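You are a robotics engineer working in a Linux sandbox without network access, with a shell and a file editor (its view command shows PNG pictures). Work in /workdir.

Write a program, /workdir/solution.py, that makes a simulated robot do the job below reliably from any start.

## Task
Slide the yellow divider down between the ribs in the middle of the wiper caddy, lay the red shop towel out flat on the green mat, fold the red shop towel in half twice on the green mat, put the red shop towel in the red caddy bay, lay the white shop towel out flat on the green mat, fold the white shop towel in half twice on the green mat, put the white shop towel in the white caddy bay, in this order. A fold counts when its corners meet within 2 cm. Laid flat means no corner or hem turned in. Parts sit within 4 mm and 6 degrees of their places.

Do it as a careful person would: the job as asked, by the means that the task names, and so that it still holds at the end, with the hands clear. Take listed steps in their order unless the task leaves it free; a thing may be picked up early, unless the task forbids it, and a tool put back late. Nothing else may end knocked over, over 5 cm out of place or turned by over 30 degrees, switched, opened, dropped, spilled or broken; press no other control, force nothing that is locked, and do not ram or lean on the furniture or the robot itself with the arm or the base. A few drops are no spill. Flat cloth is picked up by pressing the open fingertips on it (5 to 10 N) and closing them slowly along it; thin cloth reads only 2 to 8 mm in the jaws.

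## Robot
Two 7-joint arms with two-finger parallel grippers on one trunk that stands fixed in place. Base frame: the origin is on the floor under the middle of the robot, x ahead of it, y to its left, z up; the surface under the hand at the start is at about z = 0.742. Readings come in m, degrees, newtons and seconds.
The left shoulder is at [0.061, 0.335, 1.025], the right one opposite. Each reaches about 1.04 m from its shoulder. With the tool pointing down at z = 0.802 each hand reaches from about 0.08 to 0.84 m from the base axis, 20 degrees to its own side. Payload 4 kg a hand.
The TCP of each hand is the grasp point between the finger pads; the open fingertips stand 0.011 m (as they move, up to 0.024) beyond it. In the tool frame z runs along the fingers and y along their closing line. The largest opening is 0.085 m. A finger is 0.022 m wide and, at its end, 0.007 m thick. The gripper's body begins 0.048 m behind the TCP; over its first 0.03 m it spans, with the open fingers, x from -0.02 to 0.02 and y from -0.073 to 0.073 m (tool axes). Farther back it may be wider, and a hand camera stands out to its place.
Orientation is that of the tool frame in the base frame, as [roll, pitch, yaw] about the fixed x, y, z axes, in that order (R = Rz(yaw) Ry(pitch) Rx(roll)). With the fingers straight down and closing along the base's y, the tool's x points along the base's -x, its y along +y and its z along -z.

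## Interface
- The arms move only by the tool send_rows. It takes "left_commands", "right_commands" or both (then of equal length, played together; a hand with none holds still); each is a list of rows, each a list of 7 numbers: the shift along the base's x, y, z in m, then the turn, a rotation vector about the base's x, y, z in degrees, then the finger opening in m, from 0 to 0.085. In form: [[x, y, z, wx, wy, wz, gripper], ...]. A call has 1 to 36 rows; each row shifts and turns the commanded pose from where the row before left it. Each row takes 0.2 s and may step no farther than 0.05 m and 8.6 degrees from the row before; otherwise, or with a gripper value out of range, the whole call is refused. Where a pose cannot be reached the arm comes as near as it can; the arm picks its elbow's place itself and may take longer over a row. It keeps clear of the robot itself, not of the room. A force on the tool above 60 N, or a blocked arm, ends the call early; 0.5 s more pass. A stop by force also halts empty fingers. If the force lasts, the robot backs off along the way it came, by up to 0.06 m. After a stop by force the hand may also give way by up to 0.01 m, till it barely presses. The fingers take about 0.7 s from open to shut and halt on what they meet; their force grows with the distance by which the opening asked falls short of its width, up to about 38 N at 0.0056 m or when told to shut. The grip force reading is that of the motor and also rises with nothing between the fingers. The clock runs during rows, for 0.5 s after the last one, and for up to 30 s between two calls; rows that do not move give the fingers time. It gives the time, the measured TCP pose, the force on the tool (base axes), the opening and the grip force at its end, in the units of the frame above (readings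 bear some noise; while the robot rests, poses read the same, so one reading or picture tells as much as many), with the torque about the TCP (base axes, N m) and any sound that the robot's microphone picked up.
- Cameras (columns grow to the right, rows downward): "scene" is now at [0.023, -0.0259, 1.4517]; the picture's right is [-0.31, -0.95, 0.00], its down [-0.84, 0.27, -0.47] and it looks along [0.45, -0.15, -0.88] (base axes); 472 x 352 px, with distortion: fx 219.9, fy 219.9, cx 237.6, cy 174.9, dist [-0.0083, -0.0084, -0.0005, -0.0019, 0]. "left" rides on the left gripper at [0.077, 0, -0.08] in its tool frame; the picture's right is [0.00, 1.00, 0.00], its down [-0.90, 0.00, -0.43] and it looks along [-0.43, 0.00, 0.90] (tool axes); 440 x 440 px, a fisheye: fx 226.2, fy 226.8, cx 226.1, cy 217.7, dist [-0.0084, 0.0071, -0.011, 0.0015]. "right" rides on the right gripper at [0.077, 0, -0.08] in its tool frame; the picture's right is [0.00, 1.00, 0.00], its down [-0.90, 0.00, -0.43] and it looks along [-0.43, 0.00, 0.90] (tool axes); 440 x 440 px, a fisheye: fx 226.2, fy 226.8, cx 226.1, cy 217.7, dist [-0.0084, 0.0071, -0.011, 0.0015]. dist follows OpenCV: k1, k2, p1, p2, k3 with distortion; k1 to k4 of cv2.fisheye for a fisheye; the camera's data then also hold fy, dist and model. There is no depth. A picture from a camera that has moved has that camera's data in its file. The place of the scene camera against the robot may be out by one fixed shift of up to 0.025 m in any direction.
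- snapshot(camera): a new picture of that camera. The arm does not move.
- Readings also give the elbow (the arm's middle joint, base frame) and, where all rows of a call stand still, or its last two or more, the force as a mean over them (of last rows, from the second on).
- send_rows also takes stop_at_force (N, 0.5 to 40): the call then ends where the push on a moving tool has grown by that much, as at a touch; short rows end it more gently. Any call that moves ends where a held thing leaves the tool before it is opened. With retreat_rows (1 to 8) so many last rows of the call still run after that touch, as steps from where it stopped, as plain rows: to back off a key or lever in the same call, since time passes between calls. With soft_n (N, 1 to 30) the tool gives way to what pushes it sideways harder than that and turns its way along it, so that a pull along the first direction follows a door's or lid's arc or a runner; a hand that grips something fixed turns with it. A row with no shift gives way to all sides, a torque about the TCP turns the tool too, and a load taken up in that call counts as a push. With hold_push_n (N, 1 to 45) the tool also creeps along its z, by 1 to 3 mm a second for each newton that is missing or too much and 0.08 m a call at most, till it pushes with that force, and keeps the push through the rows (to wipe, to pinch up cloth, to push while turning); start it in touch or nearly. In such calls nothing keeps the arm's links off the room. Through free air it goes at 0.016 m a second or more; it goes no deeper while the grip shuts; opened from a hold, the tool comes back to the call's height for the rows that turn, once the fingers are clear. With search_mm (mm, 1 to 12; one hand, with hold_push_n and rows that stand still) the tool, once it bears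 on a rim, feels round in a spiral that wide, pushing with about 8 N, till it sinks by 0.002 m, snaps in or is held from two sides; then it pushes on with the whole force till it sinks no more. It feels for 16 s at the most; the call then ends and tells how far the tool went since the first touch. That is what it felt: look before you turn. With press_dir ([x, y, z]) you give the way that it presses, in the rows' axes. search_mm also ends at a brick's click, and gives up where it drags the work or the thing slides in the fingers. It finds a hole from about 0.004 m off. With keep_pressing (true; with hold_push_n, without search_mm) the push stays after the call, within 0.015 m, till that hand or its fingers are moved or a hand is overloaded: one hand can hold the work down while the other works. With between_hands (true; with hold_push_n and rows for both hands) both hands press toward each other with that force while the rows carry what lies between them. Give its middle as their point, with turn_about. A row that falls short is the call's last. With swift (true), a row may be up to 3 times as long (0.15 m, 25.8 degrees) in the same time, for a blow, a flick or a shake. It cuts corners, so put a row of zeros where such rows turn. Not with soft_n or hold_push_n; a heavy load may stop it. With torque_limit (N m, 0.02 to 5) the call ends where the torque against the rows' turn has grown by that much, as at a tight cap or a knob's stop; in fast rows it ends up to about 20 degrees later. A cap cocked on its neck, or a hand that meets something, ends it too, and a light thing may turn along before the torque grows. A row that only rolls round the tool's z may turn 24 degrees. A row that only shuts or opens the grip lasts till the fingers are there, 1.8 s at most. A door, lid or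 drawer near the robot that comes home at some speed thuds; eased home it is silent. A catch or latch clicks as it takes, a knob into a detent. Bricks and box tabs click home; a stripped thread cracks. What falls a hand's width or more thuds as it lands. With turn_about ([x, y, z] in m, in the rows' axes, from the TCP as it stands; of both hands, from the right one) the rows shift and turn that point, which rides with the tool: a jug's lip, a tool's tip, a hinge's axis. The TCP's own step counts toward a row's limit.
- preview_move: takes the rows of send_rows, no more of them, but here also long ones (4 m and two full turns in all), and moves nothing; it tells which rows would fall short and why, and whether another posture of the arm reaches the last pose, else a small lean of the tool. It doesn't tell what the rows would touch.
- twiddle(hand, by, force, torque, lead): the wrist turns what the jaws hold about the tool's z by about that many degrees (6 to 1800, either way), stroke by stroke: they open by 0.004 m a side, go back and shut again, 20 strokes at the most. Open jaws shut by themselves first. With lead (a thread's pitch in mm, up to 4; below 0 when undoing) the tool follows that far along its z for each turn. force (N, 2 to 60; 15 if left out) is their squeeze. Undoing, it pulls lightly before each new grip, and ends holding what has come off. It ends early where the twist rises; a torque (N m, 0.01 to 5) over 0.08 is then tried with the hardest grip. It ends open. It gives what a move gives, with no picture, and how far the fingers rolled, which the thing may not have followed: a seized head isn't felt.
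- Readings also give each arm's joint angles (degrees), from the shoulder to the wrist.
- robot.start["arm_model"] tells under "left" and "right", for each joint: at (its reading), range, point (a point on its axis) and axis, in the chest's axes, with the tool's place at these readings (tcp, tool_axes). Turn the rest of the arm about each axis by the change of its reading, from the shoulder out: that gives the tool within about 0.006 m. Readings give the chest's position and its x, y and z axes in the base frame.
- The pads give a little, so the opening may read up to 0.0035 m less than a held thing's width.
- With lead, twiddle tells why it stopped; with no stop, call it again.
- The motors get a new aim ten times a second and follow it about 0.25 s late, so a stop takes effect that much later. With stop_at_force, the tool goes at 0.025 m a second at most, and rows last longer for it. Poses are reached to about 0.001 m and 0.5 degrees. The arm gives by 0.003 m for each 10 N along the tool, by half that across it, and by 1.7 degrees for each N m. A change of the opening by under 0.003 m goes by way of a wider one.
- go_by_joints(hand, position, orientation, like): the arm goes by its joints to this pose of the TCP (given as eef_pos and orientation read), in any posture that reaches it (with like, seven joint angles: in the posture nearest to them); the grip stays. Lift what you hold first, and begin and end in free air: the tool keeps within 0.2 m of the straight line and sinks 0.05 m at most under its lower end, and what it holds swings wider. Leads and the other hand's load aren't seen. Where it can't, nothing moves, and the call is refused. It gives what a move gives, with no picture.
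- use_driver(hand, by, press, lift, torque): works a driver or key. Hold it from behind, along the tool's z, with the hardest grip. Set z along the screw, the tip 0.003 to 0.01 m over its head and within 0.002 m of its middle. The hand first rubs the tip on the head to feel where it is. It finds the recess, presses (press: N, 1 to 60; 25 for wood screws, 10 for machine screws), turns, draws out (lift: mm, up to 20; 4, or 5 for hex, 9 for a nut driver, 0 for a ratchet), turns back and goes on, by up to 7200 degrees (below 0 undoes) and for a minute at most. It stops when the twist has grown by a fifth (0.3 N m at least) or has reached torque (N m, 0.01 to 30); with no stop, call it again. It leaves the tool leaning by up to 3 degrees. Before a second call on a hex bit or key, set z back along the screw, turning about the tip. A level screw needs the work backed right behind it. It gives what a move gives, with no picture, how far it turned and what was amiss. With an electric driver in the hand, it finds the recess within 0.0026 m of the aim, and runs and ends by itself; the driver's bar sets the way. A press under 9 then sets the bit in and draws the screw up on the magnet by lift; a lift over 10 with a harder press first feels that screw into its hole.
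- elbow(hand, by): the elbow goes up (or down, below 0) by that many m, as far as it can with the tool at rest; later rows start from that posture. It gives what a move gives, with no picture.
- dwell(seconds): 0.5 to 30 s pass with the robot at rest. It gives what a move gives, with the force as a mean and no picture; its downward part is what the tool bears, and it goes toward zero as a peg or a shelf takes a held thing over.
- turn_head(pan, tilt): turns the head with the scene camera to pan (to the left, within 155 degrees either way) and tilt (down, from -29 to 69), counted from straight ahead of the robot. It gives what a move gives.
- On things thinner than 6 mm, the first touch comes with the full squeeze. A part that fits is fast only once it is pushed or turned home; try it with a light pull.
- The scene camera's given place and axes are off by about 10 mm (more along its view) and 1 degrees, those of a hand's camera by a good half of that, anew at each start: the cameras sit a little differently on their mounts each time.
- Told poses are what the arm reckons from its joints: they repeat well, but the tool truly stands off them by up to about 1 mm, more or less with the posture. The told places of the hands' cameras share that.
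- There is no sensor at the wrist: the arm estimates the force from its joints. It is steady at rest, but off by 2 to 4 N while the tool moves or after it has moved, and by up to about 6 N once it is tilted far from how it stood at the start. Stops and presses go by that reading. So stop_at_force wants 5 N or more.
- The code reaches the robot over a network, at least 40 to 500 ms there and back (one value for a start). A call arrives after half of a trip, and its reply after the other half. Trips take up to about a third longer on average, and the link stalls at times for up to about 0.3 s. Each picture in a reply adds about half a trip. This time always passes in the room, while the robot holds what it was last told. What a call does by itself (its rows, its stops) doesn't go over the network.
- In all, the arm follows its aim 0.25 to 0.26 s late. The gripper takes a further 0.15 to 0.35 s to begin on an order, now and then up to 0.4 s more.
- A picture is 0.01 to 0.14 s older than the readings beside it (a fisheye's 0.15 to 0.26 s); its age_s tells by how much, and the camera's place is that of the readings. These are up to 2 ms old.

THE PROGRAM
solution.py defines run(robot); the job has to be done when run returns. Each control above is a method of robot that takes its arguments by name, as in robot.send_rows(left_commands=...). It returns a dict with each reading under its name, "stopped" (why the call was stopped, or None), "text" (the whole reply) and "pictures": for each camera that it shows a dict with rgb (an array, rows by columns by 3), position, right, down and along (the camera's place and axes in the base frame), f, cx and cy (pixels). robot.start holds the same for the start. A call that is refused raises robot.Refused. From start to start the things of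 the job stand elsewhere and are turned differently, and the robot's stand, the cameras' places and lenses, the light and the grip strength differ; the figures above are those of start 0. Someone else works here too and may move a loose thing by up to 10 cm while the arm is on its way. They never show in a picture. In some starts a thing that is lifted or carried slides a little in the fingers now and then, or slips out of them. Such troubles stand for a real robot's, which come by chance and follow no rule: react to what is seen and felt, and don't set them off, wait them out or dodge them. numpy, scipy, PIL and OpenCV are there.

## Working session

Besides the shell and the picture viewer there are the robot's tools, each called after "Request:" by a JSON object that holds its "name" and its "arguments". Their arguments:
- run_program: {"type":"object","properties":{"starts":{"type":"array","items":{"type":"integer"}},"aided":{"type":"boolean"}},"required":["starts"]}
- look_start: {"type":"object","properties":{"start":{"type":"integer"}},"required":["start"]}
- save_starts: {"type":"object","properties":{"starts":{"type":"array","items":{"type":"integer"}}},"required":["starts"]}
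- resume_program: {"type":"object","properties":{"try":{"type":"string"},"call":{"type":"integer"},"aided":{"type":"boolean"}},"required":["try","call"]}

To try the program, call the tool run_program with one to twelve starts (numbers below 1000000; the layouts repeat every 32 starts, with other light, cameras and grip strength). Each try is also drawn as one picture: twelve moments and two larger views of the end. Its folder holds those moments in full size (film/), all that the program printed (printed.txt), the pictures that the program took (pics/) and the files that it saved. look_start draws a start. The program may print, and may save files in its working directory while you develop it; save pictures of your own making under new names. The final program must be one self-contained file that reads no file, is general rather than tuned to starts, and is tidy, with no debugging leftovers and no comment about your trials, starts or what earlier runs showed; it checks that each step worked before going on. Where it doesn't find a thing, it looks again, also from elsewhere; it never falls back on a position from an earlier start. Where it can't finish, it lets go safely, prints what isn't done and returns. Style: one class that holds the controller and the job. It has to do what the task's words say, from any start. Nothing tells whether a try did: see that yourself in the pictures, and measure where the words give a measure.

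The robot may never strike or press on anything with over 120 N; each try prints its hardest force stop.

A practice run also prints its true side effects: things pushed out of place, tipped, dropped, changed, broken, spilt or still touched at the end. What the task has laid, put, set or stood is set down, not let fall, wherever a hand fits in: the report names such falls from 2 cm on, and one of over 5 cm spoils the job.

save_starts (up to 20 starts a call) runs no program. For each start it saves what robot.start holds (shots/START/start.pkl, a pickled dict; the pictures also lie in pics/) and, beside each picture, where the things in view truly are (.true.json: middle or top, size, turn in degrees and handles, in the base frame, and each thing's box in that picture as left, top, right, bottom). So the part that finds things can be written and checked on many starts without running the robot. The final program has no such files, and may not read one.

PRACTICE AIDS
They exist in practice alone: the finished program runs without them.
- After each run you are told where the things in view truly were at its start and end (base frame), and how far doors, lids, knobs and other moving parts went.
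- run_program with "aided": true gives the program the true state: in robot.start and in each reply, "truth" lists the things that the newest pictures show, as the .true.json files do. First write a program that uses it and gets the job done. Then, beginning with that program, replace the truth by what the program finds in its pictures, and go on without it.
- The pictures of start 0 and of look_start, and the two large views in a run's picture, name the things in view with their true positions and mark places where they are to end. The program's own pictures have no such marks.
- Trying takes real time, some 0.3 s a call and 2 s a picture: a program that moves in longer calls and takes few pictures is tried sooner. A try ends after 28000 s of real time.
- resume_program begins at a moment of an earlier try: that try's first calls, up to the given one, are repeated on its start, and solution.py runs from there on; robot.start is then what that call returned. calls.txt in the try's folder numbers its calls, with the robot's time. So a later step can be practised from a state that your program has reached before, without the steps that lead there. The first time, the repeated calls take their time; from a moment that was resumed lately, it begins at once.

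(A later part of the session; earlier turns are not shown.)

```bash
cd /workdir && ls runs | tail -3 && head -c 600 solution.py && cat dev/var.py && wc -l src/*.py
```

```text
098_start82
098_start86
098_start87
"""Fits the divider into the wiper caddy, then spreads, folds and stows both shop towels."""
import itertools

import cv2
import numpy as np
from scipy.ndimage import gaussian_filter1d
from scipy.optimize import least_squares
from scipy.spatial.transform import Rotation

HANDS = ("left", "right")
SIDE = {"left": 1.0, "right": -1.0}
OTHER = {"left": "right", "right": "left"}

# The robot (m). A pose is [x, y, z, yaw, lean x, lean y, opening]: the yaw turns the hand that
# points straight down, and the lean (degrees) tips its wrist toward +x or +y.
SHOULDER = np.array([0.06, 0.33, 1.025])
WRIST_BATCH = [2,9,14,5,19,16,1,7,22,3,13,18]
RED = []
REOPEN = [2,7,16]
FIRST, LAST = 165, 340
def N(g, t, p, f): return dict(NUDGE_GAP=g, NUDGE_TILT=t, NUDGE_PIN=p, NUDGE_PUSH=f)
VARY = dict(SET1=(1, [N(0.05, 1.5, 0.005, 8), N(0.05, 0.5, -0.001, 8), N(0.04, 3.0, 0.006, 12), N(0.07, 1.0, 0.006, 8)]),
            SET2=(1, [dict(STOW_ASIDE=0.012, STOW_LIFT=0.125), dict(STOW_ASIDE=0.026, STOW_LIFT=0.16), dict(STOW_ASIDE=0.022, STOW_LIFT=0.125)]))
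  104 src/00_head.py
  184 src/10_motion.py
  153 src/20_camera.py
   90 src/30_mat.py
  116 src/40_divider.py
  249 src/41_divider.py
   87 src/50_towel.py
  336 src/60_spread.py
  231 src/70_fold.py
   67 src/80_job.py
    4 src/90_run.py
 1621 total
```

Request:
{"name": "run_program", "arguments": {"starts": [2,9,14,5,19,16,1,7,22,3,13,18], "aided": true}}

```text
start 2: the program ran to its end; ended at 361 s after 142 calls; force stops 0; side effects: none; picture: runs/099_start2/film.png
truly, at the start (base frame, m): yellow divider middle [0.848, -0.038, 0.774], turned -89.0 degrees; red shop towel middle [0.525, 0.362, 0.754], its own corners [[0.45, 0.425, 0.747], [0.475, 0.34, 0.766], [0.622, 0.301, 0.741], [0.58, 0.447, 0.741]], 27% lying open; green mat top [0.583, -0.04, 0.742], turned -90.0 degrees; red caddy bay top [0.72, -0.375, 0.744], turned -90.0 degrees; white shop towel middle [0.758, 0.326, 0.751], its own corners [[0.697, 0.214, 0.742], [0.844, 0.247, 0.741], [0.828, 0.402, 0.74], [0.708, 0.394, 0.759]], 33% lying open; white caddy bay top [0.52, -0.375, 0.744], turned -90.0 degrees; wiper caddy middle [0.62, -0.375, 0.762], turned -90.0 degrees
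truly, at the end (base frame, m): yellow divider middle [0.848, -0.038, 0.774], turned -89.0 degrees; red shop towel middle [0.525, 0.362, 0.754], its own corners [[0.45, 0.425, 0.747], [0.475, 0.34, 0.766], [0.622, 0.301, 0.741], [0.58, 0.447, 0.741]], 27% lying open; green mat top [0.583, -0.04, 0.742], turned -90.0 degrees; red caddy bay top [0.72, -0.375, 0.744], turned -90.0 degrees; white shop towel middle [0.634, -0.061, 0.747], its own corners [[0.516, 0.048, 0.745], [0.584, 0.087, 0.746], [0.593, -0.112, 0.754], [0.584, -0.113, 0.754]], 42% lying open; white caddy bay top [0.52, -0.375, 0.744], turned -90.0 degrees; wiper caddy middle [0.62, -0.375, 0.762], turned -90.0 degrees; divider rest middle [0.848, -0.038, 0.751], turned -89.0 degrees

start 9: the program ran to its end; ended at 382 s after 135 calls; force stops 0; side effects: none; picture: runs/099_start9/film.png
truly, at the start (base frame, m): yellow divider middle [0.777, -0.09, 0.774], turned -87.0 degrees; red shop towel middle [0.486, 0.334, 0.754], its own corners [[0.401, 0.383, 0.747], [0.44, 0.304, 0.767], [0.593, 0.293, 0.741], [0.527, 0.427, 0.741]], 27% lying open; green mat top [0.533, -0.04, 0.742], turned -90.0 degrees; red caddy bay top [0.67, -0.375, 0.744], turned -90.0 degrees; white shop towel middle [0.725, 0.263, 0.751], its own corners [[0.642, 0.167, 0.741], [0.793, 0.169, 0.741], [0.83, 0.339, 0.741], [0.692, 0.339, 0.76]], 33% lying open; white caddy bay top [0.47, -0.375, 0.744], turned -90.0 degrees; wiper caddy middle [0.57, -0.375, 0.762], turned -90.0 degrees
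truly, at the end (base frame, m): yellow divider middle [0.777, -0.09, 0.774], turned -87.0 degrees; red shop towel middle [0.486, 0.333, 0.754], its own corners [[0.402, 0.383, 0.747], [0.44, 0.304, 0.767], [0.596, 0.289, 0.741], [0.527, 0.427, 0.741]], 28% lying open; green mat top [0.533, -0.04, 0.742], turned -90.0 degrees; red caddy bay top [0.67, -0.375, 0.744], turned -90.0 degrees; white shop towel middle [0.529, -0.044, 0.744], its own corners [[0.387, 0.111, 0.744], [0.668, 0.095, 0.743], [0.672, -0.185, 0.749], [0.385, -0.13, 0.745]], 91% lying open; white caddy bay top [0.47, -0.375, 0.744], turned -90.0 degrees; divider rest middle [0.777, -0.09, 0.751], turned -87.0 degrees; wiper caddy middle [0.57, -0.375, 0.762], turned -90.0 degrees

start 14: the program ran to its end; ended at 297 s after 121 calls; force stops 0; side effects: none; picture: runs/099_start14/film.png
truly, at the start (base frame, m): yellow divider middle [0.775, 0.025, 0.774], turned -104.0 degrees; red shop towel middle [0.444, 0.368, 0.754], its own corners [[0.36, 0.42, 0.747], [0.397, 0.34, 0.767], [0.549, 0.323, 0.741], [0.487, 0.46, 0.741]], 27% lying open; green mat top [0.533, 0.01, 0.742], turned -90.0 degrees; red caddy bay top [0.67, -0.325, 0.744], turned -90.0 degrees; white shop towel middle [0.734, 0.416, 0.751], its own corners [[0.71, 0.291, 0.741], [0.84, 0.365, 0.741], [0.785, 0.519, 0.741], [0.665, 0.467, 0.76]], 34% lying open; white caddy bay top [0.47, -0.325, 0.744], turned -90.0 degrees; wiper caddy middle [0.57, -0.325, 0.762], turned -90.0 degrees
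truly, at the end (base frame, m): yellow divider middle [0.775, 0.025, 0.774], turned -104.0 degrees; red shop towel middle [0.444, 0.368, 0.754], its own corners [[0.361, 0.42, 0.747], [0.397, 0.34, 0.767], [0.548, 0.316, 0.741], [0.487, 0.46, 0.741]], 28% lying open; green mat top [0.533, 0.01, 0.742], turned -90.0 degrees; red caddy bay top [0.67, -0.325, 0.744], turned -90.0 degrees; white shop towel middle [0.497, -0.06, 0.748], its own corners [[0.429, 0.003, 0.743], [0.429, 0.005, 0.743], [0.389, -0.068, 0.745], [0.396, -0.048, 0.747]], 29% lying open; white caddy bay top [0.47, -0.325, 0.744], turned -90.0 degrees; wiper caddy middle [0.57, -0.325, 0.762], turned -90.0 degrees; divider rest middle [0.775, 0.025, 0.751], turned -104.0 degrees

start 5: the program ran to its end; ended at 302 s after 132 calls; force stops 0; side effects: none; picture: runs/099_start5/film.png
truly, at the start (base frame, m): yellow divider middle [0.79, -0.019, 0.774], turned -86.0 degrees; red shop towel middle [0.454, 0.328, 0.754], its own corners [[0.39, 0.403, 0.747], [0.4, 0.315, 0.767], [0.539, 0.252, 0.741], [0.523, 0.401, 0.741]], 27% lying open; green mat top [0.533, -0.04, 0.742], turned -90.0 degrees; red caddy bay top [0.67, -0.375, 0.744], turned -90.0 degrees; white shop towel middle [0.745, 0.324, 0.751], its own corners [[0.643, 0.249, 0.741], [0.788, 0.216, 0.741], [0.852, 0.365, 0.741], [0.729, 0.408, 0.76]], 33% lying open; white caddy bay top [0.47, -0.375, 0.744], turned -90.0 degrees; wiper caddy middle [0.57, -0.375, 0.762], turned -90.0 degrees; divider rest middle [0.79, -0.019, 0.751], turned -86.0 degrees
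truly, at the end (base frame, m): yellow divider middle [0.79, -0.019, 0.774], turned -86.0 degrees; red shop towel middle [0.454, 0.328, 0.754], its own corners [[0.39, 0.403, 0.747], [0.4, 0.315, 0.767], [0.539, 0.252, 0.741], [0.523, 0.401, 0.741]], 27% lying open; green mat top [0.533, -0.04, 0.742], turned -90.0 degrees; red caddy bay top [0.67, -0.373, 0.744], turned -91.0 degrees; white shop towel middle [0.464, -0.379, 0.748], its own corners [[0.376, -0.307, 0.745], [0.382, -0.311, 0.747], [0.398, -0.306, 0.75], [0.402, -0.323, 0.748]], 27% lying open; white caddy bay top [0.47, -0.37, 0.744], turned -91.0 degrees; wiper caddy middle [0.57, -0.372, 0.762], turned -91.0 degrees

start 19: the program ran to its end; ended at 332 s after 132 calls; force stops 0; side effects: none; picture: runs/099_start19/film.png
truly, at the start (base frame, m): yellow divider middle [0.758, -0.024, 0.774], turned -97.0 degrees; red shop towel middle [0.492, 0.263, 0.754], its own corners [[0.422, 0.331, 0.746], [0.44, 0.245, 0.767], [0.584, 0.195, 0.741], [0.555, 0.342, 0.741]], 28% lying open; green mat top [0.533, -0.04, 0.742], turned -90.0 degrees; red caddy bay top [0.67, -0.375, 0.744], turned -90.0 degrees; white shop towel middle [0.719, 0.323, 0.751], its own corners [[0.654, 0.214, 0.742], [0.801, 0.241, 0.741], [0.8, 0.403, 0.741], [0.672, 0.394, 0.759]], 33% lying open; white caddy bay top [0.47, -0.375, 0.744], turned -90.0 degrees; wiper caddy middle [0.57, -0.375, 0.762], turned -90.0 degrees; divider rest middle [0.758, -0.024, 0.751], turned -97.0 degrees
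truly, at the end (base frame, m): yellow divider middle [0.758, -0.024, 0.774], turned -97.0 degrees; red shop towel middle [0.492, 0.26, 0.753], its own corners [[0.423, 0.332, 0.746], [0.44, 0.245, 0.767], [0.566, 0.164, 0.741], [0.556, 0.344, 0.741]], 29% lying open; green mat top [0.533, -0.04, 0.742], turned -90.0 degrees; red caddy bay top [0.67, -0.375, 0.744], turned -90.0 degrees; white shop towel middle [0.46, -0.373, 0.748], its own corners [[0.377, -0.312, 0.753], [0.375, -0.315, 0.754], [0.388, -0.307, 0.757], [0.384, -0.327, 0.751]], 27% lying open; white caddy bay top [0.47, -0.375, 0.744], turned -90.0 degrees; wiper caddy middle [0.57, -0.375, 0.762], turned -90.0 degrees

start 16: the program ran to its end; ended at 348 s after 142 calls; force stops 0; side effects: none; picture: runs/099_start16/film.png
truly, at the start (base frame, m): yellow divider middle [0.784, -0.115, 0.774], turned -108.0 degrees; red shop towel middle [0.457, 0.257, 0.754], its own corners [[0.394, 0.331, 0.747], [0.404, 0.244, 0.767], [0.525, 0.177, 0.751], [0.527, 0.331, 0.741]], 26% lying open; green mat top [0.533, -0.04, 0.742], turned -90.0 degrees; red caddy bay top [0.67, -0.375, 0.744], turned -90.0 degrees; white shop towel middle [0.73, 0.332, 0.751], its own corners [[0.691, 0.21, 0.742], [0.829, 0.27, 0.741], [0.791, 0.427, 0.741], [0.669, 0.389, 0.76]], 33% lying open; white caddy bay top [0.47, -0.375, 0.744], turned -90.0 degrees; wiper caddy middle [0.57, -0.375, 0.762], turned -90.0 degrees
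truly, at the end (base frame, m): yellow divider middle [0.784, -0.115, 0.774], turned -108.0 degrees; red shop towel middle [0.456, 0.251, 0.753], its own corners [[0.396, 0.333, 0.746], [0.404, 0.244, 0.767], [0.507, 0.136, 0.743], [0.529, 0.332, 0.741]], 29% lying open; green mat top [0.533, -0.04, 0.742], turned -90.0 degrees; red caddy bay top [0.67, -0.375, 0.744], turned -90.0 degrees; white shop towel middle [0.534, -0.034, 0.744], its own corners [[0.385, -0.187, 0.744], [0.397, 0.099, 0.743], [0.678, 0.104, 0.743], [0.677, -0.175, 0.743]], 96% lying open; white caddy bay top [0.47, -0.375, 0.744], turned -90.0 degrees; divider rest middle [0.784, -0.115, 0.751], turned -108.0 degrees; wiper caddy middle [0.57, -0.375, 0.762], turned -90.0 degrees

start 1: the program ran to its end; ended at 281 s after 115 calls; force stops 0; side effects: none; picture: runs/099_start1/film.png
truly, at the start (base frame, m): yellow divider middle [0.764, -0.128, 0.774], turned -91.0 degrees; red shop towel middle [0.404, 0.232, 0.754], its own corners [[0.333, 0.3, 0.747], [0.352, 0.215, 0.766], [0.497, 0.167, 0.741], [0.465, 0.313, 0.741]], 27% lying open; green mat top [0.483, -0.09, 0.742], turned -90.0 degrees; red caddy bay top [0.62, -0.425, 0.744], turned -90.0 degrees; white shop towel middle [0.653, 0.291, 0.751], its own corners [[0.562, 0.201, 0.741], [0.713, 0.191, 0.741], [0.751, 0.347, 0.741], [0.627, 0.369, 0.76]], 33% lying open; white caddy bay top [0.42, -0.425, 0.744], turned -90.0 degrees; wiper caddy middle [0.52, -0.425, 0.762], turned -90.0 degrees; divider rest middle [0.764, -0.128, 0.751], turned -91.0 degrees
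truly, at the end (base frame, m): yellow divider middle [0.764, -0.128, 0.774], turned -91.0 degrees; red shop towel middle [0.405, 0.231, 0.753], its own corners [[0.334, 0.3, 0.747], [0.352, 0.215, 0.766], [0.485, 0.142, 0.741], [0.466, 0.314, 0.741]], 28% lying open; green mat top [0.483, -0.09, 0.742], turned -90.0 degrees; red caddy bay top [0.62, -0.425, 0.744], turned -90.0 degrees; white shop towel middle [0.411, -0.435, 0.747], its own corners [[0.325, -0.375, 0.745], [0.329, -0.375, 0.748], [0.337, -0.368, 0.748], [0.333, -0.382, 0.747]], 26% lying open; white caddy bay top [0.42, -0.425, 0.744], turned -90.0 degrees; wiper caddy middle [0.52, -0.425, 0.762], turned -90.0 degrees

start 7: the program ran to its end; ended at 383 s after 140 calls; force stops 0; side effects: none; picture: runs/099_start7/film.png
truly, at the start (base frame, m): yellow divider middle [0.864, -0.214, 0.774], turned -97.0 degrees; red shop towel middle [0.503, 0.275, 0.754], its own corners [[0.449, 0.359, 0.749], [0.448, 0.271, 0.767], [0.577, 0.189, 0.741], [0.581, 0.339, 0.741]], 27% lying open; green mat top [0.583, -0.09, 0.742], turned -90.0 degrees; red caddy bay top [0.72, -0.425, 0.744], turned -90.0 degrees; white shop towel middle [0.78, 0.276, 0.751], its own corners [[0.687, 0.188, 0.741], [0.837, 0.175, 0.741], [0.879, 0.331, 0.741], [0.754, 0.355, 0.759]], 33% lying open; white caddy bay top [0.52, -0.425, 0.744], turned -90.0 degrees; wiper caddy middle [0.62, -0.425, 0.762], turned -90.0 degrees
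truly, at the end (base frame, m): yellow divider middle [0.864, -0.214, 0.774], turned -97.0 degrees; red shop towel middle [0.503, 0.275, 0.754], its own corners [[0.449, 0.359, 0.749], [0.448, 0.271, 0.767], [0.577, 0.189, 0.741], [0.581, 0.339, 0.741]], 27% lying open; green mat top [0.583, -0.09, 0.742], turned -90.0 degrees; red caddy bay top [0.72, -0.425, 0.744], turned -90.0 degrees; white shop towel middle [0.512, -0.429, 0.749], its own corners [[0.429, -0.349, 0.745], [0.436, -0.35, 0.749], [0.45, -0.36, 0.751], [0.465, -0.377, 0.752]], 26% lying open; white caddy bay top [0.52, -0.425, 0.744], turned -90.0 degrees; wiper caddy middle [0.62, -0.425, 0.762], turned -90.0 degrees

start 22: the program ran to its end; ended at 380 s after 137 calls; force stops 0; side effects: none; picture: runs/099_start22/film.png
truly, at the start (base frame, m): yellow divider middle [0.761, -0.142, 0.774], turned -76.0 degrees; red shop towel middle [0.42, 0.328, 0.754], its own corners [[0.362, 0.408, 0.748], [0.365, 0.32, 0.767], [0.499, 0.246, 0.741], [0.496, 0.395, 0.741]], 27% lying open; green mat top [0.483, -0.04, 0.742], turned -90.0 degrees; red caddy bay top [0.62, -0.375, 0.744], turned -90.0 degrees; white shop towel middle [0.683, 0.33, 0.751], its own corners [[0.642, 0.209, 0.741], [0.78, 0.265, 0.741], [0.752, 0.429, 0.741], [0.624, 0.389, 0.76]], 33% lying open; white caddy bay top [0.42, -0.375, 0.744], turned -90.0 degrees; wiper caddy middle [0.52, -0.375, 0.762], turned -90.0 degrees; divider rest middle [0.761, -0.142, 0.751], turned -76.0 degrees
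truly, at the end (base frame, m): yellow divider middle [0.761, -0.142, 0.774], turned -76.0 degrees; red shop towel middle [0.42, 0.328, 0.754], its own corners [[0.362, 0.408, 0.748], [0.365, 0.32, 0.767], [0.498, 0.24, 0.741], [0.496, 0.395, 0.741]], 27% lying open; green mat top [0.483, -0.04, 0.742], turned -90.0 degrees; red caddy bay top [0.62, -0.375, 0.744], turned -90.0 degrees; white shop towel middle [0.575, -0.067, 0.747], its own corners [[0.403, -0.045, 0.748], [0.579, 0.128, 0.743], [0.665, -0.021, 0.743], [0.552, -0.195, 0.76]], 59% lying open; white caddy bay top [0.42, -0.375, 0.744], turned -90.0 degrees; divider rest middle [0.761, -0.142, 0.751], turned -76.0 degrees; wiper caddy middle [0.52, -0.375, 0.762], turned -90.0 degrees

start 3: the program ran to its end; ended at 324 s after 121 calls; force stops 0; side effects: none; picture: runs/099_start3/film.png
truly, at the start (base frame, m): yellow divider middle [0.84, -0.081, 0.774], turned -69.0 degrees; red shop towel middle [0.538, 0.328, 0.754], its own corners [[0.468, 0.396, 0.746], [0.486, 0.31, 0.767], [0.632, 0.263, 0.741], [0.599, 0.41, 0.741]], 27% lying open; green mat top [0.583, -0.04, 0.742], turned -90.0 degrees; red caddy bay top [0.72, -0.375, 0.744], turned -90.0 degrees; white shop towel middle [0.779, 0.315, 0.751], its own corners [[0.72, 0.202, 0.741], [0.866, 0.238, 0.741], [0.857, 0.402, 0.741], [0.728, 0.383, 0.76]], 33% lying open; white caddy bay top [0.52, -0.375, 0.744], turned -90.0 degrees; wiper caddy middle [0.62, -0.375, 0.762], turned -90.0 degrees
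truly, at the end (base frame, m): yellow divider middle [0.84, -0.081, 0.774], turned -69.0 degrees; red shop towel middle [0.539, 0.326, 0.753], its own corners [[0.468, 0.397, 0.746], [0.486, 0.31, 0.767], [0.609, 0.227, 0.741], [0.599, 0.41, 0.741]], 28% lying open; green mat top [0.583, -0.04, 0.742], turned -90.0 degrees; red caddy bay top [0.72, -0.375, 0.744], turned -90.0 degrees; white shop towel middle [0.513, -0.377, 0.748], its own corners [[0.425, -0.312, 0.747], [0.431, -0.311, 0.749], [0.451, -0.306, 0.75], [0.452, -0.307, 0.751]], 26% lying open; white caddy bay top [0.52, -0.375, 0.744], turned -90.0 degrees; wiper caddy middle [0.62, -0.375, 0.762], turned -90.0 degrees

start 13: the program ran to its end; ended at 377 s after 151 calls; force stops 0; side effects: none; picture: runs/099_start13/film.png
truly, at the start (base frame, m): yellow divider middle [0.758, -0.046, 0.774], turned -86.0 degrees; red shop towel middle [0.487, 0.326, 0.754], its own corners [[0.403, 0.378, 0.746], [0.44, 0.297, 0.767], [0.594, 0.284, 0.741], [0.53, 0.418, 0.741]], 28% lying open; green mat top [0.533, -0.04, 0.742], turned -90.0 degrees; red caddy bay top [0.67, -0.375, 0.744], turned -90.0 degrees; white shop towel middle [0.719, 0.283, 0.751], its own corners [[0.658, 0.171, 0.742], [0.804, 0.204, 0.741], [0.796, 0.366, 0.741], [0.67, 0.352, 0.759]], 33% lying open; white caddy bay top [0.47, -0.375, 0.744], turned -90.0 degrees; wiper caddy middle [0.57, -0.375, 0.762], turned -90.0 degrees; divider rest middle [0.758, -0.046, 0.751], turned -86.0 degrees
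truly, at the end (base frame, m): yellow divider middle [0.758, -0.046, 0.774], turned -86.0 degrees; red shop towel middle [0.487, 0.324, 0.753], its own corners [[0.404, 0.378, 0.746], [0.44, 0.297, 0.767], [0.595, 0.263, 0.741], [0.53, 0.418, 0.741]], 29% lying open; green mat top [0.533, -0.04, 0.742], turned -90.0 degrees; red caddy bay top [0.67, -0.375, 0.744], turned -90.0 degrees; white shop towel middle [0.607, -0.054, 0.748], its own corners [[0.446, 0.057, 0.743], [0.72, 0.116, 0.742], [0.631, -0.081, 0.743], [0.528, -0.206, 0.743]], 68% lying open; white caddy bay top [0.47, -0.375, 0.744], turned -90.0 degrees; divider rest middle [0.758, -0.046, 0.751], turned -86.0 degrees; wiper caddy middle [0.57, -0.375, 0.762], turned -90.0 degrees

start 18: the program ran to its end; ended at 336 s after 131 calls; force stops 0; side effects: none; picture: runs/099_start18/film.png
truly, at the start (base frame, m): yellow divider middle [0.799, -0.27, 0.774], turned -96.0 degrees; red shop towel middle [0.477, 0.166, 0.754], its own corners [[0.423, 0.249, 0.747], [0.422, 0.16, 0.767], [0.553, 0.081, 0.741], [0.555, 0.232, 0.741]], 27% lying open; green mat top [0.533, -0.19, 0.742], turned -90.0 degrees; red caddy bay top [0.67, -0.525, 0.744], turned -90.0 degrees; white shop towel middle [0.716, 0.172, 0.751], its own corners [[0.666, 0.054, 0.742], [0.808, 0.1, 0.741], [0.796, 0.272, 0.741], [0.66, 0.238, 0.759]], 33% lying open; white caddy bay top [0.47, -0.525, 0.744], turned -90.0 degrees; wiper caddy middle [0.57, -0.525, 0.762], turned -90.0 degrees
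truly, at the end (base frame, m): yellow divider middle [0.799, -0.27, 0.774], turned -96.0 degrees; red shop towel middle [0.477, 0.165, 0.753], its own corners [[0.423, 0.249, 0.747], [0.422, 0.16, 0.767], [0.541, 0.064, 0.741], [0.556, 0.232, 0.741]], 28% lying open; green mat top [0.533, -0.19, 0.742], turned -90.0 degrees; red caddy bay top [0.67, -0.525, 0.744], turned -90.0 degrees; white shop towel middle [0.465, -0.529, 0.748], its own corners [[0.381, -0.457, 0.745], [0.384, -0.461, 0.748], [0.401, -0.452, 0.754], [0.4, -0.473, 0.748]], 27% lying open; white caddy bay top [0.47, -0.525, 0.744], turned -90.0 degrees; wiper caddy middle [0.57, -0.525, 0.762], turned -90.0 degrees
```

```bash
cd /workdir; for d in runs/099_*; do echo == $d; grep -h 'VAR\|PHASE F1\|PHASE F2\|SHORT\|PHASE square\|PHASE taken\|PHASE hung\|PHASE stowed\|PHASE reopen\|TROUBLE\|Error\|unevenness' $d/log.txt | uniq | cut -c1-140; done
```

```text
== runs/099_start1
   VAR {'SET1': {'NUDGE_GAP': 0.04, 'NUDGE_TILT': 3.0, 'NUDGE_PIN': 0.006, 'NUDGE_PUSH': 12}, 'SET2': {'STOW_ASIDE': 0.012, 'STOW_LIFT': 0.1
   unevenness = 28.359136609306415
   unevenness = 4.715282681601809
   unevenness = 1.0919229958483052
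   unevenness = 0.7353488134595011
   unevenness = 0.7115684190030149
   PHASE F1 max 6 x [ -2   2  -1   0] y [-150 -149 146 152] z [  1   1   1   2] at [438 -78] top 0.753 0.52 gap 85.1 85.1
   SHORT [24.  1.] size [168. 158.]
   PHASE square max 25 x [-12  -6   6  12] y [ -5   2   3   0] z [  1   3   5   5] at [456 -12] top 0.764 0.27 gap 84.8 85.1
   SHORT [9. 0.] size [156. 167.]
   PHASE square max 13 x [ -6   2   4   0] y [ -4   3   3  -2] z [  1   3   4   6] at [446 -13] top 0.758 0.27 gap 84.8 85.1
   PHASE F2 max 13 x [ -6   2   4   0] y [ -4   3   3  -2] z [  1   3   4   6] at [446 -13] top 0.758 0.27 gap 84.8 85.1
   SHORT [9. 0.] size [156. 167.]
   PHASE square max 13 x [ -6   2   4   0] y [ -4   3   3  -2] z [  1   3   4   6] at [446 -13] top 0.758 0.27 gap 84.8 85.1
   PHASE taken max 16 x [ -8   2   4   2] y [ -5   5   6  -6] z [  1   3   3   4] at [438 -19] top 0.767 0.24 gap 84.8 2.3
   PHASE hung max 20 x [-10  -2   7   4] y [ -3  -2   7  -1] z [  1   3   3  14] at [346 -263] top 0.885 0.1 gap 84.8 2.3
   PHASE stowed max 15 x [ -6  -2   6   2] y [  0   0   7  -7] z [  3   6   6   5] at [331 -375] top 0.764 0.26 gap 84.8 85.1
== runs/099_start13
   VAR {'SET1': {'NUDGE_GAP': 0.04, 'NUDGE_TILT': 3.0, 'NUDGE_PIN': 0.006, 'NUDGE_PUSH': 12}, 'SET2': {'STOW_ASIDE': 0.026, 'STOW_LIFT': 0.1
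   unevenness = 22.06517051390318
   unevenness = 2.7753251524463054
   unevenness = 1.2625213573095773
   unevenness = 0.7512474914029684
   unevenness = 0.7542591969640254
   PHASE F1 max 7 x [ -0   2  -0  -1] y [-154 -147 151 149] z [  1   1   1   1] at [438 -49] top 0.756 0.52 gap 85.3 85.3
   SHORT [12.  0.] size [227. 204.]
   PHASE square max 195 x [-96  97  79 -79] y [-23   7  39 -23] z [  2   1   5   2] at [543  10] top 0.78 0.36 gap 85.3 85.3
   PHASE F2 max 195 x [-96  97  79 -79] y [-23   7  39 -23] z [  2   1   5   2] at [543  10] top 0.78 0.36 gap 85.3 85.3
   unevenness = 10.870983106004982
   unevenness = 8.800316285006186
   unevenness = 6.775040124755718
   unevenness = 8.704078131677685
    if s.robot.t > LIMIT and name in ('hang_and_lay', 'drag', 'shake_out', 'insert_divider'): raise TimeoutError
TimeoutError
== runs/099_start14
   VAR {'SET1': {'NUDGE_GAP': 0.04, 'NUDGE_TILT': 3.0, 'NUDGE_PIN': 0.006, 'NUDGE_PUSH': 12}, 'SET2': {'STOW_ASIDE': 0.022, 'STOW_LIFT': 0.1
   unevenness = 32.47250819361706
   unevenness = 4.203094352776589
   unevenness = 1.6857726738932288
   unevenness = 1.1527761785140147
   unevenness = 1.0470043751510119
   unevenness = 1.015765208177439
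   PHASE F1 max 9 x [ -3  -1   3   1] y [-148 -150 146 152] z [  1   1  10  15] at [440 -20] top 0.757 0.51 gap 84.8 84.8
   SHORT [26.  0.] size [162. 156.]
   PHASE square max 33 x [-12  -7   1  19] y [ -2   4  -8   4] z [  1   4  14   9] at [451   6] top 0.764 0.26 gap 84.8 85.3
   SHORT [0. 0.] size [201. 171.]
   PHASE square max 83 x [ 18  18 -22 -15] y [ 30  32 -41 -21] z [  1   1   3   5] at [411 -27] top 0.77 0.29 gap 84.8 85.3
   PHASE F2 max 83 x [ 18  18 -22 -15] y [ 30  32 -41 -21] z [  1   1   3   5] at [411 -27] top 0.77 0.29 gap 84.8 85.3
== runs/099_start16
   VAR {'SET1': {'NUDGE_GAP': 0.05, 'NUDGE_TILT': 0.5, 'NUDGE_PIN': -0.001, 'NUDGE_PUSH': 8}, 'SET2': {'STOW_ASIDE': 0.022, 'STOW_LIFT': 0.1
   unevenness = 28.3667567027198
   unevenness = 3.641674938499688
   unevenness = 0.9366483534524735
   unevenness = 0.9651208224964678
   PHASE F1 max 5 x [  2   2  -2  -0] y [-147 -150 147 151] z [  3   1   1   2] at [440 -50] top 0.754 0.51 gap 85.1 84.7
   SHORT [21.  0.] size [167. 154.]
   PHASE square max 22 x [-10  -8   8  10] y [ -6   0   2   4] z [  3   5   3   4] at [456 -15] top 0.768 0.26 gap 85.1 85.1
   SHORT [16.  0.] size [165. 155.]
   PHASE square max 19 x [ -8  -6   6   6] y [ -7  -1   3   4] z [  1   6   6   7] at [442 -17] top 0.767 0.27 gap 85.1 84.7
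   SHORT [14.  0.] size [161. 160.]
   PHASE square max 14 x [ -5  -4   5   3] y [ -4  -4   5   3] z [  1  11   6   8] at [433 -21] top 0.767 0.26 gap 85.1 85.1
   PHASE F2 max 15 x [ -6  -2   6   2] y [ -3  -4   6   2] z [  1  12   7   6] at [422 -25] top 0.767 0.26 gap 85.1 85.1
   SHORT [14.  0.] size [161. 160.]
   PHASE square max 15 x [ -6  -2   6   2] y [ -3  -4   6   2] z [  1  12   7   6] at [422 -25] top 0.767 0.26 gap 85.1 85.1
   unevenness = 12.489033509674378
   unevenness = 7.27636714767989
   unevenness = 1.4439108024289575
    if s.robot.t > LIMIT and name in ('hang_and_lay', 'drag', 'shake_out', 'insert_divider'): raise TimeoutError
TimeoutError
== runs/099_start18
   VAR {'SET1': {'NUDGE_GAP': 0.07, 'NUDGE_TILT': 1.0, 'NUDGE_PIN': 0.006, 'NUDGE_PUSH': 8}, 'SET2': {'STOW_ASIDE': 0.022, 'STOW_LIFT': 0.12
   unevenness = 26.614156960432577
   unevenness = 6.029868016561057
   unevenness = 3.137325988681112
   unevenness = 0.7477731803326702
   unevenness = 0.8641471280487277
   PHASE F1 max 4 x [ -0   2   0  -2] y [-152 -148 148 150] z [  1   1   5   6] at [438 -182] top 0.754 0.52 gap 85.1 85.1
   SHORT [27.  2.] size [167. 156.]
   PHASE square max 27 x [-13  -4   4  14] y [ -4   2   4  -0] z [  2   4   6   5] at [452 -16] top 0.771 0.26 gap 85.1 85.1
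   SHORT [14.  4.] size [158. 158.]
   PHASE square max 18 x [ -4  -5   1   7] y [ -2   2   3  -2] z [  1   1  14  14] at [436 -21] top 0.771 0.26 gap 85.1 85.1
   SHORT [15.  6.] size [158. 159.]
   PHASE square max 17 x [ -3  -7   1   8] y [ -2   0   4  -3] z [  1   2   8   9] at [427 -25] top 0.771 0.26 gap 85.1 85.1
   PHASE F2 max 16 x [ -2  -7   1   7] y [ -2  -0   6  -4] z [  1   2   9   8] at [420 -30] top 0.772 0.26 gap 85.1 85.1
   SHORT [13.  7.] size [157. 159.]
   PHASE square max 16 x [ -2  -7   1   7] y [ -2  -0   6  -4] z [  1   2   9   8] at [420 -30] top 0.772 0.26 gap 85.1 85.1
   PHASE taken max 18 x [ -5  -7   3   9] y [ -3   1   9  -6] z [  1   2   7   6] at [419 -24] top 0.775 0.24 gap 85.1 2.3
   PHASE hung max 26 x [ -6 -10  10   6] y [ -4  -5  12  -2] z [  1   4   2  19] at [396 -345] top 0.893 0.09 gap 85.1 2.3
   PHASE stowed max 25 x [-10  -8  10   8] y [  4  -0   9 -12] z [  3   6  12   6] at [392 -461] top 0.767 0.27 gap 85.1 85.1
== runs/099_start19
   VAR {'SET1': {'NUDGE_GAP': 0.05, 'NUDGE_TILT': 1.5, 'NUDGE_PIN': 0.005, 'NUDGE_PUSH': 8}, 'SET2': {'STOW_ASIDE': 0.026, 'STOW_LIFT': 0.16
   unevenness = 25.915862498682568
   unevenness = 8.127667753905042
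   unevenness = 1.0600498528563516
   unevenness = 0.628813153855266
   unevenness = 0.6978218965688016
   PHASE F1 max 4 x [  2   0  -2   0] y [-150 -150 148 150] z [  4   1   1   1] at [440 -50] top 0.755 0.52 gap 85.2 84.9
   SHORT [30.  0.] size [169. 154.]
   PHASE square max 34 x [-11 -13   4  20] y [ -4  -2  -0   6] z [  2   4   3   4] at [449 -18] top 0.773 0.27 gap 85.2 85.2
   SHORT [26.  1.] size [168. 155.]
   PHASE square max 24 x [ -2 -12   4  10] y [ -7  -2   1   7] z [ 12  15  15   9] at [432 -25] top 0.773 0.26 gap 85.2 85.2
   SHORT [22.  1.] size [167. 155.]
   PHASE square max 17 x [ -2  -8   4   6] y [ -5  -2   2   5] z [ 11  16  12  11] at [412 -32] top 0.773 0.26 gap 85.2 85.2
   PHASE F2 max 14 x [ -1  -7   4   5] y [ -3  -3   3   4] z [ 10  15  11  11] at [397 -40] top 0.773 0.26 gap 85.2 85.2
   SHORT [20.  0.] size [165. 154.]
   PHASE square max 14 x [ -1  -7   4   5] y [ -3  -3   3   4] z [ 10  15  11  11] at [397 -40] top 0.773 0.26 gap 85.2 85.2
   PHASE taken max 16 x [ -4  -8   5   7] y [ -3   0   5  -3] z [ 10  14  11  11] at [397 -31] top 0.778 0.24 gap 85.2 2.7
   PHASE hung max 36 x [ -5  -3  10  -1] y [-18   6   4   6] z [ 31  37  31  58] at [390 -204] top 0.923 0.09 gap 85.2 2.7
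   PHASE stowed max 21 x [ -4  -6   7   3] y [  3   0   8 -12] z [ 11  12  15   9] at [381 -315] top 0.77 0.27 gap 85.2 84.9
== runs/099_start2
   VAR {'SET1': {'NUDGE_GAP': 0.05, 'NUDGE_TILT': 1.5, 'NUDGE_PIN': 0.005, 'NUDGE_PUSH': 8}, 'SET2': {'STOW_ASIDE': 0.012, 'STOW_LIFT': 0.12
   unevenness = 26.43956411892772
   unevenness = 5.3179423803716395
   unevenness = 1.100209054297941
   unevenness = 1.0972840079616273
   unevenness = 0.8245111768453036
   unevenness = 0.8246298740977043
   PHASE F1 max 5 x [ -1  -0   2  -0] y [-152 -147 149 149] z [  1   1   3   4] at [439 -48] top 0.754 0.5 gap 85.1 84.8
   SHORT [19.  5.] size [167. 159.]
   PHASE square max 19 x [-10  -2   4   8] y [ -5   4   5  -3] z [  3   3   4   5] at [452 -11] top 0.759 0.27 gap 85.1 85.1
   SHORT [8. 4.] size [156. 164.]
   PHASE square max 12 x [ -4  -1   3   3] y [ -4   4   4  -4] z [  1   2   8   6] at [442 -14] top 0.756 0.26 gap 85.1 84.8
   PHASE F2 max 12 x [ -4  -1   3   3] y [ -4   4   4  -4] z [  1   2   8   6] at [442 -14] top 0.756 0.26 gap 85.1 84.8
   SHORT [8. 4.] size [156. 164.]
   PHASE square max 12 x [ -4  -1   3   3] y [ -4   4   4  -4] z [  1   2   8   6] at [442 -14] top 0.756 0.26 gap 85.1 84.8
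   unevenness = 9.936894489633659
   unevenness = 9.939101412311043
    if s.robot.t > LIMIT and name in ('hang_and_lay', 'drag', 'shake_out', 'insert_divider'): raise TimeoutError
TimeoutError
== runs/099_start22
   VAR {'SET1': {'NUDGE_GAP': 0.05, 'NUDGE_TILT': 1.5, 'NUDGE_PIN': 0.005, 'NUDGE_PUSH': 8}, 'SET2': {'STOW_ASIDE': 0.022, 'STOW_LIFT': 0.12
   unevenness = 28.08994875459566
   unevenness = 2.675848118002758
   unevenness = 1.0723982435431803
   unevenness = 0.7037100393255277
   unevenness = 0.6654761497671767
   PHASE F1 max 9 x [ -2   1   1  -1] y [-154 -146 150 148] z [  1   1   1   1] at [439 -48] top 0.755 0.52 gap 85.3 85.3
   SHORT [22.  0.] size [218. 190.]
   PHASE square max 192 x [-84  44  98 -58] y [-18 -11  40 -11] z [  1   1   1   1] at [530   1] top 0.766 0.36 gap 85.3 85.3
   PHASE F2 max 192 x [-84  44  98 -58] y [-18 -11  40 -11] z [  1   1   1   1] at [530   1] top 0.766 0.36 gap 85.3 85.3
   unevenness = 11.293619863450372
   unevenness = 11.34247452889596
   unevenness = 9.85895217988775
    if s.robot.t > LIMIT and name in ('hang_and_lay', 'drag', 'shake_out', 'insert_divider'): raise TimeoutError
TimeoutError
== runs/099_start3
   VAR {'SET1': {'NUDGE_GAP': 0.05, 'NUDGE_TILT': 0.5, 'NUDGE_PIN': -0.001, 'NUDGE_PUSH': 8}, 'SET2': {'STOW_ASIDE': 0.012, 'STOW_LIFT': 0.1
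   unevenness = 25.71968760059129
   unevenness = 3.6221694636596347
   unevenness = 1.2144952734728538
   unevenness = 0.6749174151169833
   unevenness = 0.9083855903282323
   PHASE F1 max 5 x [  1   2  -1  -3] y [-150 -150 147 152] z [  2   1   1   2] at [440 -49] top 0.755 0.51 gap 85.3 85.3
   SHORT [16.  0.] size [167. 155.]
   PHASE square max 21 x [-11  -7  10   7] y [ -4   2  -0   2] z [  2   5   3   4] at [465 -12] top 0.77 0.27 gap 85.3 85.3
   SHORT [12.  0.] size [164. 156.]
   PHASE square max 21 x [ -9  -5  11   4] y [ -5   2   1   1] z [  1   5   4   6] at [453 -15] top 0.77 0.26 gap 85.3 85.3
   SHORT [10.  2.] size [162. 158.]
   PHASE square max 21 x [ -8  -6  12   2] y [ -4   2   2  -1] z [  1   5   7   9] at [446 -17] top 0.769 0.26 gap 85.3 85.3
   PHASE F2 max 21 x [ -8  -6  12   2] y [ -4   2   2  -1] z [  1   5   7   9] at [446 -17] top 0.769 0.26 gap 85.3 85.3
   SHORT [10.  2.] size [162. 158.]
   PHASE square max 21 x [ -8  -6  12   2] y [ -4   2   2  -1] z [  1   5   7   9] at [446 -17] top 0.769 0.26 gap 85.3 85.3
   PHASE taken max 21 x [ -9  -5  11   4] y [ -2   4   4  -6] z [  1   3   6   6] at [445 -12] top 0.769 0.24 gap 85.3 2.4
   PHASE hung max 28 x [-11  -8  11   8] y [-10  -2   6   6] z [  2   1   1   2] at [448 -202] top 0.884 0.1 gap 85.3 2.4
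   PHASE stowed max 28 x [-15  -9  11  12] y [ -3  -2   3   2] z [  5   7   8   9] at [440 -309] top 0.768 0.26 gap 85.3 85.3
== runs/099_start5
   VAR {'SET1': {'NUDGE_GAP': 0.07, 'NUDGE_TILT': 1.0, 'NUDGE_PIN': 0.006, 'NUDGE_PUSH': 8}, 'SET2': {'STOW_ASIDE': 0.012, 'STOW_LIFT': 0.12
   unevenness = 27.815755986688238
   unevenness = 6.9333541045624445
   unevenness = 2.109871163105586
   unevenness = 0.8702769061689882
   unevenness = 0.7092722911209992
   PHASE F1 max 7 x [ -2   1   1   1] y [-149 -149 146 153] z [  1   1   1   1] at [438 -47] top 0.753 0.51 gap 84.7 85.3
   SHORT [21.  2.] size [163. 157.]
   PHASE square max 22 x [-11  -3   3  11] y [ -4   4   1  -1] z [  1   3   3   4] at [452 -12] top 0.767 0.27 gap 84.7 85.3
   SHORT [14.  4.] size [159. 157.]
   PHASE square max 16 x [ -8  -2   3   7] y [ -3   4   2  -2] z [  1   3   3   5] at [436 -18] top 0.765 0.27 gap 84.7 85.3
   SHORT [13.  5.] size [158. 157.]
   PHASE square max 14 x [ -7  -3   4   6] y [ -3   3   3  -3] z [  1   4   6   6] at [427 -23] top 0.764 0.27 gap 84.7 85.3
   PHASE F2 max 14 x [ -7  -3   3   6] y [ -4   3   3  -3] z [  1   3   6   6] at [420 -27] top 0.764 0.27 gap 84.7 85.3
   SHORT [12.  5.] size [157. 157.]
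   PHASE square max 14 x [ -7  -3   3   6] y [ -4   3   3  -3] z [  1   3   6   6] at [420 -27] top 0.764 0.27 gap 84.7 85.3
   PHASE taken max 17 x [ -9  -2   3   7] y [ -2   5   4  -8] z [  1   4   5   4] at [422 -19] top 0.769 0.25 gap 84.7 2.7
   PHASE hung max 30 x [-13  -7   7  12] y [  0  -2   6  -5] z [  2   4   2  17] at [391 -202] top 0.891 0.1 gap 84.7 2.7
   PHASE stowed max 31 x [-14  -8   8  12] y [  5   1   6 -11] z [  3   5   8   6] at [390 -312] top 0.768 0.27 gap 84.7 85.3
== runs/099_start7
   VAR {'SET1': {'NUDGE_GAP': 0.07, 'NUDGE_TILT': 1.0, 'NUDGE_PIN': 0.006, 'NUDGE_PUSH': 8}, 'SET2': {'STOW_ASIDE': 0.026, 'STOW_LIFT': 0.16
   unevenness = 27.016542419913534
   unevenness = 5.905261650600287
   unevenness = 1.2818078442516596
   unevenness = 0.6944417271026236
   unevenness = 0.6590659518630646
   PHASE F1 max 9 x [ -2   1   2  -1] y [-151 -148 146 152] z [  1   1   1   7] at [440 -81] top 0.753 0.52 gap 84.7 85.1
   SHORT [25.  2.] size [169. 158.]
   PHASE square max 27 x [-14  -7  10  11] y [ -4   4   1  -1] z [  1   3   4  11] at [455 -14] top 0.76 0.27 gap 85.1 84.7
   SHORT [13.  4.] size [160. 159.]
   PHASE square max 25 x [ -6  -8   8   6] y [ -2   4   1  -3] z [  1   2  14  22] at [440 -19] top 0.764 0.27 gap 85.1 85.1
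   SHORT [13.  6.] size [161. 159.]
   PHASE square max 25 x [ -6  -9   8   6] y [ -2   3   2  -4] z [  1   2  13  21] at [432 -23] top 0.763 0.27 gap 85.1 85.1
   PHASE F2 max 25 x [ -4  -8   8   6] y [ -2   3   3  -5] z [  1   2  13  21] at [424 -29] top 0.763 0.28 gap 85.1 85.1
   SHORT [11.  6.] size [159. 159.]
   PHASE square max 25 x [ -4  -8   8   6] y [ -2   3   3  -5] z [  1   2  13  21] at [424 -29] top 0.763 0.28 gap 85.1 85.1
   PHASE taken max 42 x [ -6  -6  10   2] y [  7  12   9 -28] z [  1   2  11  11] at [432  -9] top 0.773 0.24 gap 85.1 2.3
   PHASE hung max 71 x [-14  -6   3  18] y [-27  -3  16  14] z [ 20  25  47  68] at [450 -258] top 0.929 0.09 gap 85.1 2.3
   PHASE stowed max 46 x [-16  -9   5  20] y [ 10   9  -1 -18] z [  3   7   9  10] at [445 -359] top 0.776 0.26 gap 85.1 85.1
== runs/099_start9
   VAR {'SET1': {'NUDGE_GAP': 0.05, 'NUDGE_TILT': 0.5, 'NUDGE_PIN': -0.001, 'NUDGE_PUSH': 8}, 'SET2': {'STOW_ASIDE': 0.026, 'STOW_LIFT': 0.1
   unevenness = 20.218793947839018
   unevenness = 3.894405525344046
   unevenness = 1.3720757664740235
   unevenness = 0.8455948651706703
   unevenness = 1.0059997580759252
   PHASE F1 max 9 x [ -1   4  -1  -1] y [-148 -150 146 152] z [  8   1   1   2] at [439 -48] top 0.754 0.52 gap 85.2 84.8
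   SHORT [17.  0.] size [216. 197.]
   PHASE square max 164 x [-73  42  82 -50] y [-18  -3  37 -15] z [  2   1   1   1] at [520   8] top 0.765 0.36 gap 84.8 85.2
   PHASE F2 max 164 x [-73  42  82 -50] y [-18  -3  37 -15] z [  2   1   1   1] at [520   8] top 0.765 0.36 gap 84.8 85.2
   unevenness = 10.91848673958371
   unevenness = 8.975392843683261
   unevenness = 1.9816408443976565
    if s.robot.t > LIMIT and name in ('hang_and_lay', 'drag', 'shake_out', 'insert_divider'): raise TimeoutError
TimeoutError
```

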